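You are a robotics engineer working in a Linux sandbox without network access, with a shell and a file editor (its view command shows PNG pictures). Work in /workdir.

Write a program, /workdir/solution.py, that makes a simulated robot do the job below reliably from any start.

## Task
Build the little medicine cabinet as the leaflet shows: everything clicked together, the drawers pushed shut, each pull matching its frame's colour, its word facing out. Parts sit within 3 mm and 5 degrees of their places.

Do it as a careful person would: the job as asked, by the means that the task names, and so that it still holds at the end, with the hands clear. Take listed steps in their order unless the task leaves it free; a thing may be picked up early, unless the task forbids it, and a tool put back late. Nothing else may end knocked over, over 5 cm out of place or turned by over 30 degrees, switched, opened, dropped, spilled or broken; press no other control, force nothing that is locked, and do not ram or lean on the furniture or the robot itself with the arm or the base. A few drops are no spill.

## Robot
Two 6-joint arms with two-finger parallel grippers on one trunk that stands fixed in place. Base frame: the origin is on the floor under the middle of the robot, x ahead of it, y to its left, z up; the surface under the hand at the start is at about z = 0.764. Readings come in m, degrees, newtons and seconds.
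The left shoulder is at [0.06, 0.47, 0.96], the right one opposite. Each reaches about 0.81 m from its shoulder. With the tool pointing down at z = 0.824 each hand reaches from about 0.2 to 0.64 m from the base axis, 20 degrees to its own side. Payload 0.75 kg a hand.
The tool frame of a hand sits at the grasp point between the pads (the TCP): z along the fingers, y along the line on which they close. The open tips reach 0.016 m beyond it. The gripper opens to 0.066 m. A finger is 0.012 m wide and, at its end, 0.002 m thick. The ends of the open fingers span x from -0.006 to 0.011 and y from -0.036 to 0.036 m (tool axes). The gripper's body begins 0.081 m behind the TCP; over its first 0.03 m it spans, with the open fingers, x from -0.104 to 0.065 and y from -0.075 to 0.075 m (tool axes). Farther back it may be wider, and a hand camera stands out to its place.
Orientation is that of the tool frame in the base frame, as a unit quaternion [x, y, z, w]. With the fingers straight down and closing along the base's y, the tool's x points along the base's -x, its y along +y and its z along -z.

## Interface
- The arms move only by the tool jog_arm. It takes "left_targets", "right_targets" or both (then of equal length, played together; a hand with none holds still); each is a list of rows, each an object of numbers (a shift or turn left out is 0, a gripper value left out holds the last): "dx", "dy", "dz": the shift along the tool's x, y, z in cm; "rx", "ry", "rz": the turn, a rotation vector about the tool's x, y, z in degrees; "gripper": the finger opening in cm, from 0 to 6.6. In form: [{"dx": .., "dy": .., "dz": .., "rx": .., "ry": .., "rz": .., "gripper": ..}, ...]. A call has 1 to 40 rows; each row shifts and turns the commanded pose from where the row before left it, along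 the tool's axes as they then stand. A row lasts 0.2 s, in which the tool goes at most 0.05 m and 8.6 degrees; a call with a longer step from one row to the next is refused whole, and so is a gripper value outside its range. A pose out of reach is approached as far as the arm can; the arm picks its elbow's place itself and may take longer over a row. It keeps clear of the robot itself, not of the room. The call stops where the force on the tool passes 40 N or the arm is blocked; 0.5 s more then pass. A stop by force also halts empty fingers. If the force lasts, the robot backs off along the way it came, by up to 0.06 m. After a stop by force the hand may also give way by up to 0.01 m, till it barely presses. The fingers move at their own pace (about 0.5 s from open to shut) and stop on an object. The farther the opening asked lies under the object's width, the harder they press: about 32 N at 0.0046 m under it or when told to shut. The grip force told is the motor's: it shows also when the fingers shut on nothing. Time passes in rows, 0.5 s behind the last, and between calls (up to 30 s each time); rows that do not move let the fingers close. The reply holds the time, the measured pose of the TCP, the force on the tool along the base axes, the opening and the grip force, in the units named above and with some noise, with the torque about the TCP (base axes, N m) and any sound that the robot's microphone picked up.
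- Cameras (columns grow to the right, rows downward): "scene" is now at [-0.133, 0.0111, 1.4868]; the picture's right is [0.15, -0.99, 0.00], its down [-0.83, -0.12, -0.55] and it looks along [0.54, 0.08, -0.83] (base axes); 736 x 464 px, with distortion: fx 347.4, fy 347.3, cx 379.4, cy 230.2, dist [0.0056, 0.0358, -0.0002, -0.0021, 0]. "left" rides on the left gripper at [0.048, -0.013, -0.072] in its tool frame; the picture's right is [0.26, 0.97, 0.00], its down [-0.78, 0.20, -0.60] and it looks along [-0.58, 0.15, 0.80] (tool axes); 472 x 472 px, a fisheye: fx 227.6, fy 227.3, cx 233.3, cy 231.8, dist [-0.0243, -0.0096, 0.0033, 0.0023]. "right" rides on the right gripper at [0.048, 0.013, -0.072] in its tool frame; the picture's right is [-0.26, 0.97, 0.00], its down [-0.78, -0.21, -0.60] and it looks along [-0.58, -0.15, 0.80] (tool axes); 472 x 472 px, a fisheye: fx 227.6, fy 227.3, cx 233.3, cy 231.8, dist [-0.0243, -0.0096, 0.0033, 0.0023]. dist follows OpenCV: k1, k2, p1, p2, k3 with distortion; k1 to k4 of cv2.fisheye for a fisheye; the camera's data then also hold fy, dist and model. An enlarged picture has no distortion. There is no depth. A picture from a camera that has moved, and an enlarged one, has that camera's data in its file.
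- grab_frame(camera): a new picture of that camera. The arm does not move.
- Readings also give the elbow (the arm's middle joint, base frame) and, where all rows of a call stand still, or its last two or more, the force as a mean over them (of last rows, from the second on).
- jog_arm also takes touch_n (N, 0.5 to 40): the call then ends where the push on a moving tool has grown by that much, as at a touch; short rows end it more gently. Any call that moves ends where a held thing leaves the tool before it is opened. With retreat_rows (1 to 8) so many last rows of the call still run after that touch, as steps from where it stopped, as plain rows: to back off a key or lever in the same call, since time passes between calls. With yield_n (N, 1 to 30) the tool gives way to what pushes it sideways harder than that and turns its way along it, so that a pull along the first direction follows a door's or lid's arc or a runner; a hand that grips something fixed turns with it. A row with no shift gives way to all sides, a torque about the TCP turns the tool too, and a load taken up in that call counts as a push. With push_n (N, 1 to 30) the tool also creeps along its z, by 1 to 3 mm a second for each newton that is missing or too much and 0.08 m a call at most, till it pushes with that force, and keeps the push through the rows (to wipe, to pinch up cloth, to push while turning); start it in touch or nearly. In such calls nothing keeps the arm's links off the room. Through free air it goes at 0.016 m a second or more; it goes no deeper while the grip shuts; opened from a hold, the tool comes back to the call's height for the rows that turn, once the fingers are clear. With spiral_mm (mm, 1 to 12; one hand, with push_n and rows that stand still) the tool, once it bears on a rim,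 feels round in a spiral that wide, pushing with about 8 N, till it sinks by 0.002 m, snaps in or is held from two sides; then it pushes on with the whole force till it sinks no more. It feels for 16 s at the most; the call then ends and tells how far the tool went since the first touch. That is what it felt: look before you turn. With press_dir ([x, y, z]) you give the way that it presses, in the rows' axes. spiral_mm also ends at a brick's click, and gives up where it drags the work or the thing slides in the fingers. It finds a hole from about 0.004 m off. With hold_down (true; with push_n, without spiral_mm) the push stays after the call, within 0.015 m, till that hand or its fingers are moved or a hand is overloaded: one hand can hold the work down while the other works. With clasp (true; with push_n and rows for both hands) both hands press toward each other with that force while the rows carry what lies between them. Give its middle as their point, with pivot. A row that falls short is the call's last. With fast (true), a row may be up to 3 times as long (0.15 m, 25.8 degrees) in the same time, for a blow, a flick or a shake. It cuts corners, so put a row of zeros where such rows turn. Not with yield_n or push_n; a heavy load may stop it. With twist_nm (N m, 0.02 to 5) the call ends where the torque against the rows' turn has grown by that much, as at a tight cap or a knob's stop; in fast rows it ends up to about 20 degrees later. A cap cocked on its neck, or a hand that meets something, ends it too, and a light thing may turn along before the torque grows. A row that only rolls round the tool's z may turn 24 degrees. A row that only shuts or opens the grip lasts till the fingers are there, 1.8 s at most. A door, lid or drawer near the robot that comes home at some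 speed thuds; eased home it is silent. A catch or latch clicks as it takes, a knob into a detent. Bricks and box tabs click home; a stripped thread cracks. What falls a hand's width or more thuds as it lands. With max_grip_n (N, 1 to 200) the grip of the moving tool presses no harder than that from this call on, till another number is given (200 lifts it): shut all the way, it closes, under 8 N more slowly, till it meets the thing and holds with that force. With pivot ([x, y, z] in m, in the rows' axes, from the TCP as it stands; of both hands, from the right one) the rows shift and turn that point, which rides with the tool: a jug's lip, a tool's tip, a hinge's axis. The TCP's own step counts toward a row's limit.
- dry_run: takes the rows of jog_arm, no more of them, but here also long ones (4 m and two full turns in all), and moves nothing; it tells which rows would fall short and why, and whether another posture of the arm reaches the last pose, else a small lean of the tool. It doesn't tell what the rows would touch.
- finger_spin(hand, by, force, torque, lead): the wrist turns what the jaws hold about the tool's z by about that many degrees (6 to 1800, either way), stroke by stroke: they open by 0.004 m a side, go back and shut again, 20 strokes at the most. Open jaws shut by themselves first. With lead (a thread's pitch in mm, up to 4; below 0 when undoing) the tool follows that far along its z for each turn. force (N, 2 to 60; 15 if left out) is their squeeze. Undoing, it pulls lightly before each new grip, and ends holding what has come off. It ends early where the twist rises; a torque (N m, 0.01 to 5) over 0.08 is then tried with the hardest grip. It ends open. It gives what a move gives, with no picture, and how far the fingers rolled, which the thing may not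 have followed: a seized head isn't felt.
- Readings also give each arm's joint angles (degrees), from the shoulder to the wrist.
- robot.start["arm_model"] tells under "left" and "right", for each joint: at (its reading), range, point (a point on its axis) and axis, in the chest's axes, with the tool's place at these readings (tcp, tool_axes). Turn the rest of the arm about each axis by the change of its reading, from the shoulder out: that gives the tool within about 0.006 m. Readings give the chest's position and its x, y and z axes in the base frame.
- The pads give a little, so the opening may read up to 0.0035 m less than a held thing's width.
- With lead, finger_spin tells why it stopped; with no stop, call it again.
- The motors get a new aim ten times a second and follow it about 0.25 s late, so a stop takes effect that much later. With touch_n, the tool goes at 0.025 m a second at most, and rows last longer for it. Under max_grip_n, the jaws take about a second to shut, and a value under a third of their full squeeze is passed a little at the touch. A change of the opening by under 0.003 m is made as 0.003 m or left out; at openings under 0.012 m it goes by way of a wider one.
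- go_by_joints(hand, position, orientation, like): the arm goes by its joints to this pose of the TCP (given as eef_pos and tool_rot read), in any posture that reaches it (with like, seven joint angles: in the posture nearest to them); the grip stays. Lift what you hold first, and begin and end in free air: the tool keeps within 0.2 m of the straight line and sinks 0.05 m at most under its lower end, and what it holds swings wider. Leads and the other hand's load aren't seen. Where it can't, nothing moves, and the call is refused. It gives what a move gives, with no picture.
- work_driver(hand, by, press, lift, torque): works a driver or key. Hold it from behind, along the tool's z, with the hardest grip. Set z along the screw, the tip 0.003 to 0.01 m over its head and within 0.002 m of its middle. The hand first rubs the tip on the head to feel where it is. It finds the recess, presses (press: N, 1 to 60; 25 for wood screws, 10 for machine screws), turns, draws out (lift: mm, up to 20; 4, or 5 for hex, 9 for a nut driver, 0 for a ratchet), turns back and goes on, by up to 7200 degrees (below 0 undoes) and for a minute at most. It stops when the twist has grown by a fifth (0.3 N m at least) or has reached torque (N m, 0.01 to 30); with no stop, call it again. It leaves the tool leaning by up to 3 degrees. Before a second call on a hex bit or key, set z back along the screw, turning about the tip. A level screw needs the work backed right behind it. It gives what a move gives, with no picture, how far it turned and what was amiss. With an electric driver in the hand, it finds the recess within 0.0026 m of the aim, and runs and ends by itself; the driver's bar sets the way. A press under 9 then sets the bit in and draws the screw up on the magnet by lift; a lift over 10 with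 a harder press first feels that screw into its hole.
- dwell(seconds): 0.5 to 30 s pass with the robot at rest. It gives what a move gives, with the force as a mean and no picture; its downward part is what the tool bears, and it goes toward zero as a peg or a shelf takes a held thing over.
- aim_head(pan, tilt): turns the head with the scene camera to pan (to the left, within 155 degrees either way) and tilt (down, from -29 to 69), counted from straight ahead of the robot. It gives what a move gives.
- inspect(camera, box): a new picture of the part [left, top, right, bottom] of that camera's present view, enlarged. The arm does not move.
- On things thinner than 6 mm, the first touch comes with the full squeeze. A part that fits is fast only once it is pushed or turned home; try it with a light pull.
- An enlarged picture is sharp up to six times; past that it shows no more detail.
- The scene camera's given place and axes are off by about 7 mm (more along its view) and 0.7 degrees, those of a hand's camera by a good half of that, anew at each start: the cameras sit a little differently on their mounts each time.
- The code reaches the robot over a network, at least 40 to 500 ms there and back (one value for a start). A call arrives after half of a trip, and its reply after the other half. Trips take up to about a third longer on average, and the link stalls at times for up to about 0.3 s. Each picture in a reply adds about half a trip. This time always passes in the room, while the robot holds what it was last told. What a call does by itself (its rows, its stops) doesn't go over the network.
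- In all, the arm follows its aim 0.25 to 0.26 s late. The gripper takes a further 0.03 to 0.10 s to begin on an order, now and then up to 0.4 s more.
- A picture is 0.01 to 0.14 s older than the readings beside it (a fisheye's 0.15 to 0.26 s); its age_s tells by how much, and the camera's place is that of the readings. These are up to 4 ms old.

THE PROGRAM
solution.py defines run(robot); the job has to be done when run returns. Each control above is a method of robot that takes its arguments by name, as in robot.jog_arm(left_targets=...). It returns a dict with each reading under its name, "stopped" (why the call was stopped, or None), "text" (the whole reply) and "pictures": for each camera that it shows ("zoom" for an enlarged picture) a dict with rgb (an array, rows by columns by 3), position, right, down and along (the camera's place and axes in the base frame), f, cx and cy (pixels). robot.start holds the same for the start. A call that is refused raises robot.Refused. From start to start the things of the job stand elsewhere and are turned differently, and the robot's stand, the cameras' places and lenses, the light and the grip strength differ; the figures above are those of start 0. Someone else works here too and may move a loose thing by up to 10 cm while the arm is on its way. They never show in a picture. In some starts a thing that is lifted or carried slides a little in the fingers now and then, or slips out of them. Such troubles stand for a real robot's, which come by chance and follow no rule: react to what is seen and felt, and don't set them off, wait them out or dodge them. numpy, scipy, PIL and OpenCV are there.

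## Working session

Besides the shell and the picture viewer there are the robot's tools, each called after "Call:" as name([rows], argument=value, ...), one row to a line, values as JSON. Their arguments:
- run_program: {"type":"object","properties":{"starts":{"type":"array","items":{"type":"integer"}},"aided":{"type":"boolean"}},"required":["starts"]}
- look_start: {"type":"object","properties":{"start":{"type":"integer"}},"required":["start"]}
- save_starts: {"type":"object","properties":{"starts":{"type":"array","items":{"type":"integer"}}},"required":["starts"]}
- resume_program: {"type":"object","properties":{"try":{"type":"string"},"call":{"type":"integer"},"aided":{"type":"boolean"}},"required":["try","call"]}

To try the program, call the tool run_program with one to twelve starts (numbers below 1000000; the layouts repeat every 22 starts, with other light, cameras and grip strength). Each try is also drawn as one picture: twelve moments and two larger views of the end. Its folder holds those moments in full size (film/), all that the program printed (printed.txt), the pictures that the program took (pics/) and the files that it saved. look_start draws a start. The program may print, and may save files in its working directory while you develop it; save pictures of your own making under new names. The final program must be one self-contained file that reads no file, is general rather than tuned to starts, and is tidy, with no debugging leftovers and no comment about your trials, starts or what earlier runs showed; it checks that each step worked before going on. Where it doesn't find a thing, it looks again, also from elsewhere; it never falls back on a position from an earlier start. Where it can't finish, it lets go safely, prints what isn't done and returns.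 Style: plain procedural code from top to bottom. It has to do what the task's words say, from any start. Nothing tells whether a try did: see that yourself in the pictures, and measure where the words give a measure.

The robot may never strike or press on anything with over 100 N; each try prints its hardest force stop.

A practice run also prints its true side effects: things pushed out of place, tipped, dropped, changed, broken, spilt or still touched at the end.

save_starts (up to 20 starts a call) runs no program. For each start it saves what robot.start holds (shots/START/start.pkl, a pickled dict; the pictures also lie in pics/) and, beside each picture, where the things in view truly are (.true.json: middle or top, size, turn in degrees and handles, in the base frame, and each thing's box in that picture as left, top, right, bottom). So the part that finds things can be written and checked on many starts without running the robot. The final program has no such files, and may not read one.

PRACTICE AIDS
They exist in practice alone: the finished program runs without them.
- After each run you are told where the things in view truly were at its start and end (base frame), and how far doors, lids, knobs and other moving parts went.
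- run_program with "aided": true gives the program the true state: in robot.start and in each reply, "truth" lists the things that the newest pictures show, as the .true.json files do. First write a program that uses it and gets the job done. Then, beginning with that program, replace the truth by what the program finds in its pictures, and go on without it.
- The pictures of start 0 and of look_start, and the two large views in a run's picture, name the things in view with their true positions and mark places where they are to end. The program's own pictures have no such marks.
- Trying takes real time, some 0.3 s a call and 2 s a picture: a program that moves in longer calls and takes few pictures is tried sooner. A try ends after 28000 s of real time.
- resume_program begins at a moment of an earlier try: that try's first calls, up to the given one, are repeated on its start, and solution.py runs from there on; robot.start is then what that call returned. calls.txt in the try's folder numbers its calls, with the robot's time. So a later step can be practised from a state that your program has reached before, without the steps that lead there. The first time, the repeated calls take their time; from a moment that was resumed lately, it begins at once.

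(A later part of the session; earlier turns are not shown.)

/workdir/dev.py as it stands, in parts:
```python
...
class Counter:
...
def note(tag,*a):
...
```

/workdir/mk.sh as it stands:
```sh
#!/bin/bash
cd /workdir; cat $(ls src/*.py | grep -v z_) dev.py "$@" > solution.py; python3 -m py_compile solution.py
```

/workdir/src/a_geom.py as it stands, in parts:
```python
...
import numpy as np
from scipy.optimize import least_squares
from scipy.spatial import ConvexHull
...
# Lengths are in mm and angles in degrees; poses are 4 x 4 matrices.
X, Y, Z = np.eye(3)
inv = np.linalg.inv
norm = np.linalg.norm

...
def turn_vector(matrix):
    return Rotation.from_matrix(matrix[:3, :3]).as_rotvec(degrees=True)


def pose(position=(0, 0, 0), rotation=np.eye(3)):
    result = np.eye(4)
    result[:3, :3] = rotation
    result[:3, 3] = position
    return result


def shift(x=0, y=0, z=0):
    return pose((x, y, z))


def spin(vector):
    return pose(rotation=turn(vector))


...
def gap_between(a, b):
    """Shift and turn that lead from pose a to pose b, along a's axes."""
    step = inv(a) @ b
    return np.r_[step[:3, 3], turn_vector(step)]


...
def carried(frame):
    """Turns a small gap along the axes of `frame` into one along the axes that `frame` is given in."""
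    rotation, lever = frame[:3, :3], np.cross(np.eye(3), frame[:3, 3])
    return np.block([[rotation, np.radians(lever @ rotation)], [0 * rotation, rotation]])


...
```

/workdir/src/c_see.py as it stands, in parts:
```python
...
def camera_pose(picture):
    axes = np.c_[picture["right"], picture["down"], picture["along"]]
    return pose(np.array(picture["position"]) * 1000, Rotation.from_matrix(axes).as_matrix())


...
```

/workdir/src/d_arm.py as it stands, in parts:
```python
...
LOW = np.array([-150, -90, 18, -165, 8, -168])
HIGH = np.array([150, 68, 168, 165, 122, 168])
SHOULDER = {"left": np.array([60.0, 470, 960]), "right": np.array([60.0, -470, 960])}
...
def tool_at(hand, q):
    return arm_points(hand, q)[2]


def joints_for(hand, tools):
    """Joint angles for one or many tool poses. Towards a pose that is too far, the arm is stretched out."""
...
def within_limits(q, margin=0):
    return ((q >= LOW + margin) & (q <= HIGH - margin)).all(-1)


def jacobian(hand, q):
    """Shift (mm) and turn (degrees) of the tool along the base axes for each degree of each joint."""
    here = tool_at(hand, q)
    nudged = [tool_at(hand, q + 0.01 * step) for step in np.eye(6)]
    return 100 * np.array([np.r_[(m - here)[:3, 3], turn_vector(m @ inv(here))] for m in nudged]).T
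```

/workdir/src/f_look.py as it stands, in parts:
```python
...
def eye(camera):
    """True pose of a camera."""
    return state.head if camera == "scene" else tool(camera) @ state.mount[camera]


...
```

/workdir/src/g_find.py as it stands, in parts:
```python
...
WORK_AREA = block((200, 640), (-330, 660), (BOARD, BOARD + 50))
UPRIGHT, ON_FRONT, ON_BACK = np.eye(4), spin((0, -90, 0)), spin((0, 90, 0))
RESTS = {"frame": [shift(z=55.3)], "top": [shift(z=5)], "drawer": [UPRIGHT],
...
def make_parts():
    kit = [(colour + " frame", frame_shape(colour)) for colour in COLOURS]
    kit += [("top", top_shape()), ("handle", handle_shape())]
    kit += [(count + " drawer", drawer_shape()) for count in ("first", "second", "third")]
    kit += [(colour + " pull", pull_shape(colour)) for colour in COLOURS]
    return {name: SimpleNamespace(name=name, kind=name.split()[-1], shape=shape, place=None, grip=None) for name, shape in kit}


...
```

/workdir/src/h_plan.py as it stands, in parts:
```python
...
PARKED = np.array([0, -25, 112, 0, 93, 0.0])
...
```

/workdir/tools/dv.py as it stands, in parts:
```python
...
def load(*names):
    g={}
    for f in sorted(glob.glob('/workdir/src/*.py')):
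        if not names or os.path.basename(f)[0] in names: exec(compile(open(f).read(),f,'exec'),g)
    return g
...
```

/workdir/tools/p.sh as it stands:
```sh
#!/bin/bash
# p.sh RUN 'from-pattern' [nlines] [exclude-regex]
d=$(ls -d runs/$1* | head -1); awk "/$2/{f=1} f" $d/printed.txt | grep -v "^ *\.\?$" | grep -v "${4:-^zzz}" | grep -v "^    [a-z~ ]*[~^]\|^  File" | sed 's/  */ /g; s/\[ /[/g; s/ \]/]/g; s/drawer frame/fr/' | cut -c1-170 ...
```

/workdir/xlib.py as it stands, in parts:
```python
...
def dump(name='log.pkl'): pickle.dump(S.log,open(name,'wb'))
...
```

```bash
cd /workdir; cat > src/e_move.py <<'E'


# ---------------------------------------------------------------- moving

class Stuck(Exception):
    """A step of the job cannot be done."""


state = SimpleNamespace()
STIFFNESS = np.radians([43, 265, 227, 10.4, 37, 10.4])
# How far each joint rests from its aim after it has moved down and after it has moved up.
USUAL_LAG = np.array([[0.25, 1.25, 0.6, 0.6, 0.4, 0.25], [-0.25, -0.35, -0.7, 0.0, -0.3, -0.45]])


def take_readings(reply):
    state.reply = reply
    for hand in SHOULDER:
        if hand + "_eef_pos" in reply:
            axes = Rotation.from_quat(reply[hand + "_tool_rot"]).as_matrix()
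            state.read[hand] = pose(np.array(reply[hand + "_eef_pos"]) * 1000, axes)
            state.joints[hand] = joints_for(hand, state.read[hand])
            state.gap[hand] = reply[hand + "_finger_gap"] * 1000
            state.force[hand] = np.array(reply[hand + "_wrist_force"])
    return reply


def begin(robot):
    state.robot, state.read, state.joints, state.gap, state.force = robot, {}, {}, {}, {}
    take_readings(robot.start)
    state.aim = dict(state.joints)
    state.rising = {hand: np.zeros(6, bool) for hand in SHOULDER}
    state.lag = {hand: USUAL_LAG.copy() for hand in SHOULDER}
    state.lens = {name: dict(picture) for name, picture in robot.start["pictures"].items()}
    state.told_mount = {hand: inv(state.read[hand]) @ camera_pose(state.lens[hand]) for hand in SHOULDER}
    state.mount = dict(state.told_mount)
    state.errors = {hand: np.zeros(9) for hand in SHOULDER}
    state.sightings = {hand: [] for hand in SHOULDER}
    state.held = {hand: None for hand in SHOULDER}
    state.snapped = False
    state.parts, state.board, state.built = make_parts(), None, {}


def true_tool(hand, q, errors=None):
    """Where the tool truly is when the joints read q."""
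    errors = state.errors[hand] if errors is None else errors
    return pose(errors[6:]) @ tool_at(hand, q + errors[:6])


def tool(hand):
    return true_tool(hand, state.joints[hand])


def joints_to(hand, targets):
    """The readings at which the tool truly has these poses."""
    errors = state.errors[hand]
    return joints_for(hand, pose(-errors[6:]) @ targets) - errors[:6]


def joint_path(hand, start, goal, step=35, angle=7):
    length = norm((tool_at(hand, goal) - tool_at(hand, start))[:3, 3])
    count = int(np.ceil(max(length / step, np.abs(goal - start).max() / angle, 1)))
    return [start + s * (goal - start) for s in np.arange(1, count + 1) / count]


def straight_path(hand, start, goal, step=35, angle=7):
    """Joint angles along a straight line of the tool, where the arm can follow one."""
    swung = joint_path(hand, start, goal, step, angle)
    places = np.linspace(tool_at(hand, start)[:3, 3], tool_at(hand, goal)[:3, 3], len(swung) + 1)[1:]
    path = joints_for(hand, np.array([pose(place, tool_at(hand, q)[:3, :3]) for place, q in zip(places, swung)]))
    return list(path) if within_limits(path, -3).all() and np.abs(path - swung).max() < 40 else swung


def send(hand, aims, opening=None):
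    """Moves the motors' aim through a list of joint angles."""
    rows, passed = [], [state.aim[hand]]
    for q in aims:
        size = gap_between(tool_at(hand, passed[-1]), tool_at(hand, q))
        for part in np.linspace(passed[-1], q, int(max(norm(size[:3]) / 42, norm(size[3:]) / 7.5)) + 2)[1:]:
            step = gap_between(tool_at(hand, passed[-1]), tool_at(hand, part)) * (0.1, 0.1, 0.1, 1, 1, 1)
            rows.append(dict(zip(("dx", "dy", "dz", "rx", "ry", "rz"), map(float, step))))
            passed.append(part)
    if opening is not None:
        rows[0]["gripper"] = opening / 10
    for first in range(0, len(rows), 40):
        reply = take_readings(state.robot.jog_arm(**{hand + "_targets": rows[first:first + 40]}))
        state.aim[hand] = passed[min(first + 40, len(rows))]
        note("move", hand, rows[first:first + 40], passed[first:first + 41])
        state.snapped = state.snapped or any(sound in reply["text"] for sound in ("snap", "click"))
        if reply["stopped"]:
            state.aim[hand] = state.joints[hand]
            raise Stuck(f"the {hand} arm was stopped: {reply['stopped']}")


def set_grip(hand, opening):
    send(hand, [state.aim[hand]], opening)


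def follow(hand, path, opening=None, free=True):
    """Moves the joints through a list of angles, aiming each ahead by as much as its friction holds it back.

    In free air, what the joints still lag at the end is learnt for the next moves.
    """
    lag, rising, last, run, aims = state.lag[hand], state.rising[hand], state.joints[hand], np.zeros(6), []
    for q in list(path) + [path[-1]]:
        step = np.where(np.abs(q - last) > 0.1, q - last, 0)
        rising = np.where(step == 0, rising, step > 0)
        last, run = last + step, step + run * (step * run >= 0)
        aims.append(np.clip(q - np.where(rising, lag[1], lag[0]), LOW - 1.5, HIGH + 1.5))
    state.rising[hand] = rising
    send(hand, aims, opening)
    if free:
        lag += 0.5 * (state.joints[hand] - path[-1]) * (np.abs(run) > 0.5) * np.array([~rising, rising])
        state.lag[hand] = np.clip(lag, USUAL_LAG - 0.8, USUAL_LAG + 0.8)


def move_to(hand, target, step=12, free=True):
    """Moves the tool along a straight line, as far as the arm reaches."""
    goal = np.clip(joints_to(hand, target), LOW, HIGH)
    follow(hand, straight_path(hand, state.joints[hand], goal, step), free=free)


def glide(hand, way, step=12, free=True):
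    move_to(hand, pose(way) @ tool(hand), step, free)


def steer(hand, target, point=UPRIGHT, fine=0.4, tries=6):
    """Nudges a point that rides with the tool to within about `fine` of where it is at the target.

    Joints that can go on in their last direction do the work, since turning round is less exact.
    """
    weight = np.repeat((1 / fine, 0.7 / fine), 3)
    for _ in range(tries):
        here, goal = tool(hand) @ point, target @ point
        miss = weight * np.r_[(goal - here)[:3, 3], turn_vector(goal @ inv(here))]
        note("steer", miss / weight)
        if norm(miss[:3]) < 1.2 and norm(miss[3:]) < 1.2:
            return True
        slopes = carried(pose((tool(hand) - here)[:3, 3])) @ jacobian(hand, state.joints[hand] + state.errors[hand][:6])
        side = np.where(state.rising[hand], 1, -1)
        slopes = weight[:, None] * slopes * side
        steps = nnls(np.r_[np.c_[slopes, -slopes], np.diag(np.repeat((0.7, 4), 6))], np.r_[miss, np.zeros(12)])[0]
        back = steps[6:] - steps[:6] > 0.12
        steps = nnls(np.r_[slopes * np.where(back, -1, 1), 0.7 * np.eye(6)], np.r_[miss, np.zeros(6)])[0]
        play = (state.lag[hand][0] - state.lag[hand][1]) * 0.85
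        state.rising[hand] = state.rising[hand] ^ back
        send(hand, [state.aim[hand] + side * np.where(back, -play - 0.85 * steps, 0.85 * steps)] * 2)
    return False


def press(hand, direction, most):
    """Pushes harder and harder along a direction, up to `most` newtons, till a snap is heard."""
    start, lag = tool(hand), state.lag[hand]
    for force in np.arange(3, most + 1, 3):
        if state.snapped:
            break
        q = joints_to(hand, pose((tool(hand) - start)[:3, 3] @ direction * direction) @ start)
        strain = np.degrees(jacobian(hand, q)[:3].T @ direction) * force / 1000 / STIFFNESS
        play = (lag[0] - lag[1]) / 2
        aim = q - lag.mean(0) + strain + np.clip(2 * strain, -play, play)
        send(hand, joint_path(hand, state.aim[hand], aim, 4) + [aim] * 2)
        note("press", force, (tool(hand) - start)[:3, 3], state.force[hand])
    send(hand, joint_path(hand, state.aim[hand], state.joints[hand] - lag.mean(0), 8))
    return state.snapped
E
sed -i 's/^from scipy.optimize import least_squares/from scipy.optimize import least_squares, nnls/' src/a_geom.py
python3 - <<'E'
s=open('/workdir/src/b_shapes.py').read()
s=s.replace('','');open('/workdir/src/b_shapes.py','w').write(s)
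s=open('/workdir/src/a_geom.py').read()
s=s.replace("X, Y, Z = np.eye(3)\n","X, Y, Z = np.eye(3)\nUPRIGHT = np.eye(4)\n");open('/workdir/src/a_geom.py','w').write(s)
s=open('/workdir/src/g_find.py').read()
s=s.replace("UPRIGHT, ON_FRONT, ON_BACK = np.eye(4), spin((0, -90, 0)), spin((0, 90, 0))","ON_FRONT, ON_BACK = spin((0, -90, 0)), spin((0, 90, 0))");open('/workdir/src/g_find.py','w').write(s)
E
cat > e11.py <<'E'
def main(robot):
    begin(Counter(robot));h='left';rng=np.random.default_rng(1)
    follow('right',joint_path('right',state.aim['right'],PARKED))
    for q0 in ([-40,15,100,20,55,-50.],[-56,21,131,88,33,43.],[-35,33,77,0,70,-35.]):
      q0=np.array(q0);follow(h,joint_path(h,state.joints[h],q0))
      T0=tool_at(h,q0)
      for k in range(5):
        T=pose(rng.uniform(-2,2,3))@T0@spin(rng.uniform(-.5,.5,3))
        move_to(h,shift(z=20)@T);e0=(tool(h)-shift(z=20)@T)[:3,3]
        move_to(h,shift(z=2.5)@T,5);e1=(tool(h)-shift(z=2.5)@T)[:3,3];n=state.robot.n
        ok=steer(h,T);e2=(tool(h)-T)[:3,3];n=state.robot.n-n
        take_readings(state.robot.dwell(seconds=5));e3=(tool(h)-T)[:3,3]
        steer(h,shift(z=-3)@T,tries=1);e4=(tool(h)-shift(z=-3)@T)[:3,3]
        print('#',*[np.round(e,1) for e in(e0,e1,e2,e3,e4)],n,ok)
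      print('#',state.lag[h].ravel())
E
./mk.sh e11.py
```

```text
(no output)
```

Call:
run_program(starts=[5], aided=true)

```text
start 5: the program ran to its end; ended at 263 s after 148 calls; force stops 0; side effects: none; picture: runs/018_start5/film.png
truly, at the start (base frame, m): blue drawer frame middle [0.445, 0.22, 0.801], turned -90.0 degrees; small drawer middle [0.34, 0.515, 0.794], turned -90.0 degrees; small drawer middle [0.34, 0.37, 0.794], turned -90.0 degrees; small drawer middle [0.291, 0.044, 0.794], turned 176.0 degrees; green drawer frame middle [0.505, 0.37, 0.8], turned -90.0 degrees; yellow drawer frame middle [0.505, 0.515, 0.8], turned -90.0 degrees; cabinet top middle [0.505, 0.07, 0.783], turned -90.0 degrees; carrying handle middle [0.54, -0.07, 0.794], turned -90.0 degrees; blue drawer pull middle [0.411, 0.062, 0.781], turned 1.0 degrees; green drawer pull middle [0.41, 0.02, 0.781], turned -4.0 degrees; yellow drawer pull middle [0.404, -0.071, 0.781], turned 116.0 degrees; medicine cabinet kit board middle [0.415, 0.22, 0.768], turned -90.0 degrees; medicine cabinet leaflet middle [0.706, 0.23, 0.897], turned -89.0 degrees
truly, at the end (base frame, m): blue drawer frame middle [0.488, 0.222, 0.801], turned -33.0 degrees; small drawer middle [0.34, 0.515, 0.794], turned -90.0 degrees; small drawer middle [0.34, 0.37, 0.794], turned -90.0 degrees; small drawer middle [0.291, 0.044, 0.794], turned 176.0 degrees; green drawer frame middle [0.505, 0.37, 0.8], turned -90.0 degrees; yellow drawer frame middle [0.505, 0.515, 0.8], turned -90.0 degrees; cabinet top middle [0.505, 0.07, 0.783], turned -90.0 degrees; carrying handle middle [0.54, -0.07, 0.794], turned -90.0 degrees; blue drawer pull middle [0.411, 0.062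, 0.781], turned 1.0 degrees; green drawer pull middle [0.41, 0.02, 0.781], turned -4.0 degrees; yellow drawer pull middle [0.404, -0.071, 0.781], turned 116.0 degrees; medicine cabinet kit board middle [0.415, 0.22, 0.768], turned -90.0 degrees; medicine cabinet leaflet middle [0.706, 0.23, 0.897], turned -89.0 degrees; yellow t-shirt middle [0.377, -0.427, 0.775], its own corners (two of the hem, then the upper outer ends) [[0.486, -0.4, 0.777], [0.485, -0.475, 0.772], [0.406, -0.494, 0.773], [0.406, -0.364, 0.775]], the middle of its top edge [0.488, -0.423, 0.773], 29% lying open; right tool box catch middle [0.638, -0.427, 0.896], turned to 0.0 degrees (shut 0.0, open 100.0)
truly, parts that move: right tool box catch turns from 0 (shut) to 100 (open) degrees: 0 at the start, 0 to 0 on the way, 0 at the end
1.4 -0.5 -0.3] [0.9 0.1 1.5] [ 1.9 -0.8  3.5] [ 1.1 -0.2  2.8] 6 False
  . steer [-1.21  0.78 -3.41  0.02 -0.07 -0.51]
  . steer [-0.01 -0.02  0.99  0.02 -0.19 -0.51]
  . steer [ 0.19 -0.12  1.29 -0.09 -0.19 -0.51]
  . steer [ 0.49 -0.42  1.79 -0.09 -0.19 -0.51]
  . steer [ 0.49 -0.42  1.59 -0.09 -0.19 -0.51]
  . steer [ 0.69  0.08  0.09  0.14 -0.19 -0.4 ]
  . steer [-0.11 -0.92 -4.91  0.02  0.27 -0.4 ]
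# [-0.5  0.4 -2.7] [ 1.2 -0.8  0.9] [0.1 0.8 0.9] [0.1 0.9 1.9] [ 0.6 -0.3  2.1] 6 False
  . steer [ 1.01  0.89 -3.65  0.34 -0.24 -0.28]
  . steer [ 0.71 -0.41  0.95 -0.12 -0.47 -0.16]
  . steer [-0.19 -1.01  1.05 -0.35 -0.24 -0.16]
  . steer [-0.09 -1.01  1.95 -0.35 -0.24 -0.16]
  . steer [-1.19 -0.11  1.95 -0.01  0.33  0.18]
  . steer [-1.09 -0.41 -0.05  0.11  0.45  0.18]
  . steer [-1.09 -0.71 -3.75  0.11  0.45  0.18]
# [-3.5 -2.9 -0.1] [-1.  -0.9  1.1] [1.1 0.5 0.1] [1.1 0.7 0.7] [-0.   1.5  0.8] 6 False
# [ 0.1   1.39  0.36  0.46  0.55 -0.01 -0.17 -0.19 -0.7   0.45 -0.13  0.22]
                                                                                                                                                                                                                                                                                                                                                                                                                                                                                                                                                                                                                                                                                                                                                                                                                                                                                                                                                                                                                                                                                                                                                                                                                                                                                                                                                                                                                                                                                                                                                            .
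```

```bash
cd /workdir; tools/p.sh 018 "^" 300 | grep "^#"; tools/p.sh 018 "^" 24
```

```text
# [0.3 0.4 3.2] [-0.3 3.2 -2.9] [-0.2 0.5 -0.1] [-0.2 0.2 0.9] [-0. -0.2 1.4] 6 False
# [1.6 -1.7 2.] [0.6 0.6 -1.5] [-0.4 -0.2 -1.3] [-0.6 -0.3 -0.1] [0.5 1.1 1.8] 6 False
# [0.5 0.5 0.6] [-0.4 1.2 -1.8] [-0.6 -0.2 -1.8] [-1.4 -0.1 -2.4] [0.5 -0.3 1.2] 6 False
# [-0.6 0.2 -0.8] [-1.3 1. -0.6] [0.6 -0.7 1.3] [0.5 -0.9 1.9] [0.5 -0.9 0.4] 6 False
# [-0.8 0.4 0.6] [0.4 0.4 -0.7] [0.4 -0.2 -1.3] [0.9 -0. -0.5] [1. -0.2 2.3] 6 False
# [0.18 1.09 0.48 0.43 0.23 -0.02 -0.27 -0.32 -0.27 0.25 0.06 -0.2]
# [1.2 -0.4 2.5] [0.7 0.5 0.6] [-0.3 -0.3 -0.7] [-0.4 0.1 -1.3] [-0.1 -0.3 1.6] 6 False
# [2.3 1.1 -0.3] [0.8 -0.1 0.5] [-0. -0.2 0.2] [-0.6 0.3 -0.6] [0.5 -1.4 2.1] 5 True
# [2.4 0.5 2.7] [-0.6 2.3 -0.4] [-0.6 -2.5 1.] [-1. -2. 1.1] [-0.3 1.2 -1.] 6 False
# [-0.6 -0.2 -0.6] [1.2 2.1 -0.3] [0.7 0. -0.7] [0.4 0.9 -1.3] [-1.5 -3.4 1.6] 6 False
# [0.4 -1.3 1.6] [0.7 1.1 0.1] [-0.4 0.4 -0.4] [-0.7 1.3 -1.1] [2. -0.7 2.7] 6 False
# [0.26 0.83 0.35 0.07 0.51 -0.22 -0.27 -0.32 -0.47 0.45 0.03 0.22]
# [0.2 -1. -5.6] [1.3 -0.7 -0.] [0.1 0.1 -0.4] [0. 0.5 -1.] [-0.1 0.5 1.8] 1 True
# [-0.7 -1.1 -1.1] [-0.6 -1.3 -0.2] [0.4 0.8 0.6] [0.6 1. 1.3] [1.3 0.5 1.3] 6 False
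# [-2.8 -2. -2.4] [-1.4 -0.5 -0.3] [0.9 0.1 1.5] [1.9 -0.8 3.5] [1.1 -0.2 2.8] 6 False
# [-0.5 0.4 -2.7] [1.2 -0.8 0.9] [0.1 0.8 0.9] [0.1 0.9 1.9] [0.6 -0.3 2.1] 6 False
# [-3.5 -2.9 -0.1] [-1. -0.9 1.1] [1.1 0.5 0.1] [1.1 0.7 0.7] [-0. 1.5 0.8] 6 False
# [0.1 1.39 0.36 0.46 0.55 -0.01 -0.17 -0.19 -0.7 0.45 -0.13 0.22]
 . steer [0.3 -3.17 0.42 -0.42 -0.65 -0.46]
 . steer [1. 1.83 1.32 -0.3 0.14 0.18]
 . steer [-0.7 -1.87 0.02 -0.07 0.18 -0.48]
 . steer [0.5 0.93 0.02 0.05 0.27 0.13]
 . steer [0.7 1.13 0.22 0.04 0.38 0.25]
 . steer [-0.6 -2.37 0.22 -0.26 0.17 -0.05]
 . steer [0.2 -0.17 -3.88 -0.19 0.49 0.21]
# [0.3 0.4 3.2] [-0.3 3.2 -2.9] [-0.2 0.5 -0.1] [-0.2 0.2 0.9] [-0. -0.2 1.4] 6 False
 . steer [-0.63 -0.63 -0.96 -0.28 0.01 0.12]
 . steer [-0.23 -0.23 0.64 -0.13 0.02 -0.08]
 . steer [0.17 0.07 0.94 -0.13 0.02 -0.08]
 . steer [-0.13 0.17 0.64 -0.44 0.39 -0.35]
 . steer [-0.13 0.07 0.64 -0.47 0.61 -0.11]
 . steer [-0.03 0.07 1.04 -0.61 0.49 -0.02]
 . steer [0.57 0.27 -2.86 -0.36 0.38 -0.1]
# [1.6 -1.7 2.] [0.6 0.6 -1.5] [-0.4 -0.2 -1.3] [-0.6 -0.3 -0.1] [0.5 1.1 1.8] 6 False
 . steer [0.37 -1.22 -0.74 0.12 0.1 -0.12]
 . steer [0.37 -1.22 0.56 0.01 0.1 -0.14]
 . steer [0.57 -1.32 1.96 -0.1 -0.14 -0.17]
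 . steer [-1.73 0.68 -2.44 0.59 0.56 -0.13]
 . steer [-1.03 -1.02 -0.24 0.48 0.45 -0.16]
 . steer [0.87 0.48 0.56 0.29 0.42 0.28]
 . steer [1.37 0.08 -0.64 -0.07 0.31 0.32]
# [0.5 0.5 0.6] [-0.4 1.2 -1.8] [-0.6 -0.2 -1.8] [-1.4 -0.1 -2.4] [0.5 -0.3 1.2] 6 False
```

```bash
cd /workdir; cat > e11.py <<'E'
def main(robot):
    begin(Counter(robot));h='left';rng=np.random.default_rng(1)
    follow('right',joint_path('right',state.aim['right'],PARKED))
    q0=np.array([-40,5,95,20,65,-50.]);T0=tool_at(h,q0);s=np.array([1,-1,-1,1,1,1.])
    D=[]
    def rec(tag): D.append((tag,state.reply['time_s'],state.aim[h].copy(),state.joints[h].copy(),tool(h)[:3,3],np.array(state.reply['left_joint angles'])[[0,1,3,4,5,6]],state.force[h]))
    for sg in (1,-1):
        send(h,joint_path(h,state.aim[h],q0-3*s*sg)+[q0-3*s*sg,q0-2*s*sg,q0-s*sg,q0,q0]);rec('m')
        for k in range(25): take_readings(state.robot.dwell(seconds=0.5 if k<12 else 2));rec('d')
        for k in range(25): send(h,[state.aim[h]+0.04*s*sg]);rec('r')
        for k in range(35): send(h,[state.aim[h]-0.08*s*sg]);rec('b')
    _pk.dump(D,open('D.pkl','wb'))
E
./mk.sh e11.py; cat > /tmp/pl.py <<'E'
import pickle,sys,numpy as np,cv2,glob
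D=pickle.load(open(glob.glob(f'/workdir/runs/{sys.argv[1]}*/D.pkl')[0],'rb'));q0=np.array([-40,5,95,20,65,-50.])
t=np.array([d[1] for d in D]);A=np.array([d[2] for d in D])-q0;Q=np.array([d[3] for d in D])-q0;R=np.array([d[5] for d in D])-q0
W,H=1400,150;im=np.full((6*H,W,3),255,np.uint8)
for j in range(6):
    for v,c in((A,(0,0,255)),(Q,(0,0,0))):
        p=np.c_[(t-t[0])/(t[-1]-t[0])*(W-1),H*j+H/2-v[:,j]*33];cv2.polylines(im,[np.int32(p*8)],False,c,1,cv2.LINE_AA,3)
    cv2.line(im,(0,H*j),(W,H*j),(200,200,200))
cv2.imwrite('/workdir/out/a.png',im);print(t[0],t[-1]);np.set_printoptions(precision=1,suppress=True,linewidth=200)
P=np.array([d[4] for d in D]);print((P[:26]-P[0]).T);print((P[86:112]-P[86]).T)
E
```

```text
(no output)
```

Call:
run_program(starts=[5], aided=true)

```text
start 5: the program ran to its end; ended at 221 s after 173 calls; force stops 0; side effects: none; picture: runs/019_start5/film.png
truly, at the start (base frame, m): blue drawer frame middle [0.445, 0.22, 0.801], turned -90.0 degrees; small drawer middle [0.34, 0.515, 0.794], turned -90.0 degrees; small drawer middle [0.34, 0.37, 0.794], turned -90.0 degrees; small drawer middle [0.291, 0.044, 0.794], turned 176.0 degrees; green drawer frame middle [0.505, 0.37, 0.8], turned -90.0 degrees; yellow drawer frame middle [0.505, 0.515, 0.8], turned -90.0 degrees; cabinet top middle [0.505, 0.07, 0.783], turned -90.0 degrees; carrying handle middle [0.54, -0.07, 0.794], turned -90.0 degrees; blue drawer pull middle [0.411, 0.062, 0.781], turned 1.0 degrees; green drawer pull middle [0.41, 0.02, 0.781], turned -4.0 degrees; yellow drawer pull middle [0.404, -0.071, 0.781], turned 116.0 degrees; medicine cabinet kit board middle [0.415, 0.22, 0.768], turned -90.0 degrees; medicine cabinet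 leaflet middle [0.706, 0.23, 0.897], turned -89.0 degrees
truly, at the end (base frame, m): blue drawer frame middle [0.445, 0.22, 0.801], turned -90.0 degrees; small drawer middle [0.34, 0.515, 0.794], turned -90.0 degrees; small drawer middle [0.34, 0.37, 0.794], turned -90.0 degrees; small drawer middle [0.291, 0.044, 0.794], turned 176.0 degrees; green drawer frame middle [0.505, 0.37, 0.8], turned -90.0 degrees; yellow drawer frame middle [0.505, 0.515, 0.8], turned -90.0 degrees; cabinet top middle [0.505, 0.07, 0.783], turned -90.0 degrees; carrying handle middle [0.54, -0.07, 0.794], turned -90.0 degrees; blue drawer pull middle [0.411, 0.062, 0.781], turned 1.0 degrees; green drawer pull middle [0.41, 0.02, 0.781], turned -4.0 degrees; yellow drawer pull middle [0.404, -0.071, 0.781], turned 116.0 degrees; medicine cabinet kit board middle [0.415, 0.22, 0.768], turned -90.0 degrees; yellow t-shirt middle [0.377, -0.427, 0.775], its own corners (two of the hem, then the upper outer ends) [[0.486, -0.4, 0.777], [0.485, -0.475, 0.772], [0.406, -0.494, 0.773], [0.406, -0.364, 0.775]], the middle of its top edge [0.488, -0.423, 0.773], 29% lying open; medicine cabinet leaflet middle [0.706, 0.23, 0.897], turned -89.0 degrees; right tool box catch middle [0.638, -0.427, 0.896], turned to 0.0 degrees (shut 0.0, open 100.0)
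truly, parts that move: right tool box catch turns from 0 (shut) to 100 (open) degrees: 0 at the start, 0 to 0 on the way, 0 at the end
                                                                                                                                                                                                                                                                                                                                                                                                                                                                                                                                                                                                                                                                                                                                                                                                                                                                                                                                                                                                                                                                                                                                                                                                                                                                                                                                                                                                                                                                                                                                                            .
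```

```bash
cd /workdir; python3 /tmp/pl.py 019
```

```text
7.8 220.5
[[ 0.   0.1  0.2  0.3  0.6  0.7  1.   1.   0.8  0.8  0.9  0.9  0.9  1.1  1.1  1.2  1.2  1.   1.   1.   1.1  1.1  1.1  1.1  1.   1. ]
 [ 0.   0.  -0.2 -0.3 -0.1 -0.1 -0.1 -0.1 -0.1 -0.1  0.  -0.1 -0.1 -0.   0.1  0.1  0.2  0.2  0.3  0.3  0.5  0.5  0.5  0.5  0.5  0.5]
 [ 0.   0.5  0.8  1.3  1.8  2.1  2.5  2.8  3.   3.3  3.5  3.9  4.1  4.7  5.1  5.4  5.7  6.   6.2  6.5  6.8  6.9  7.   7.1  7.2  7.3]]
[[ 0.  -0.1 -0.1 -0.1 -0.1 -0.1 -0.2 -0.2 -0.2 -0.2 -0.2 -0.3 -0.5 -0.5 -0.5 -0.6 -0.6 -0.6 -0.6 -0.6 -0.6 -0.7 -0.7 -0.7 -0.7 -0.8]
 [ 0.  -0.  -0.  -0.2 -0.2 -0.2 -0.2  0.1  0.1  0.1  0.1  0.1 -0.4 -0.4 -0.4 -0.1 -0.1 -0.1 -0.1 -0.1 -0.1 -0.1 -0.1 -0.1 -0.1 -0.1]
 [ 0.  -0.2 -0.4 -0.7 -0.9 -1.1 -1.2 -1.4 -1.5 -1.7 -1.8 -1.9 -1.9 -2.1 -2.3 -2.5 -2.6 -2.8 -2.9 -3.  -3.3 -3.4 -3.5 -3.6 -3.7 -3.8]]
```

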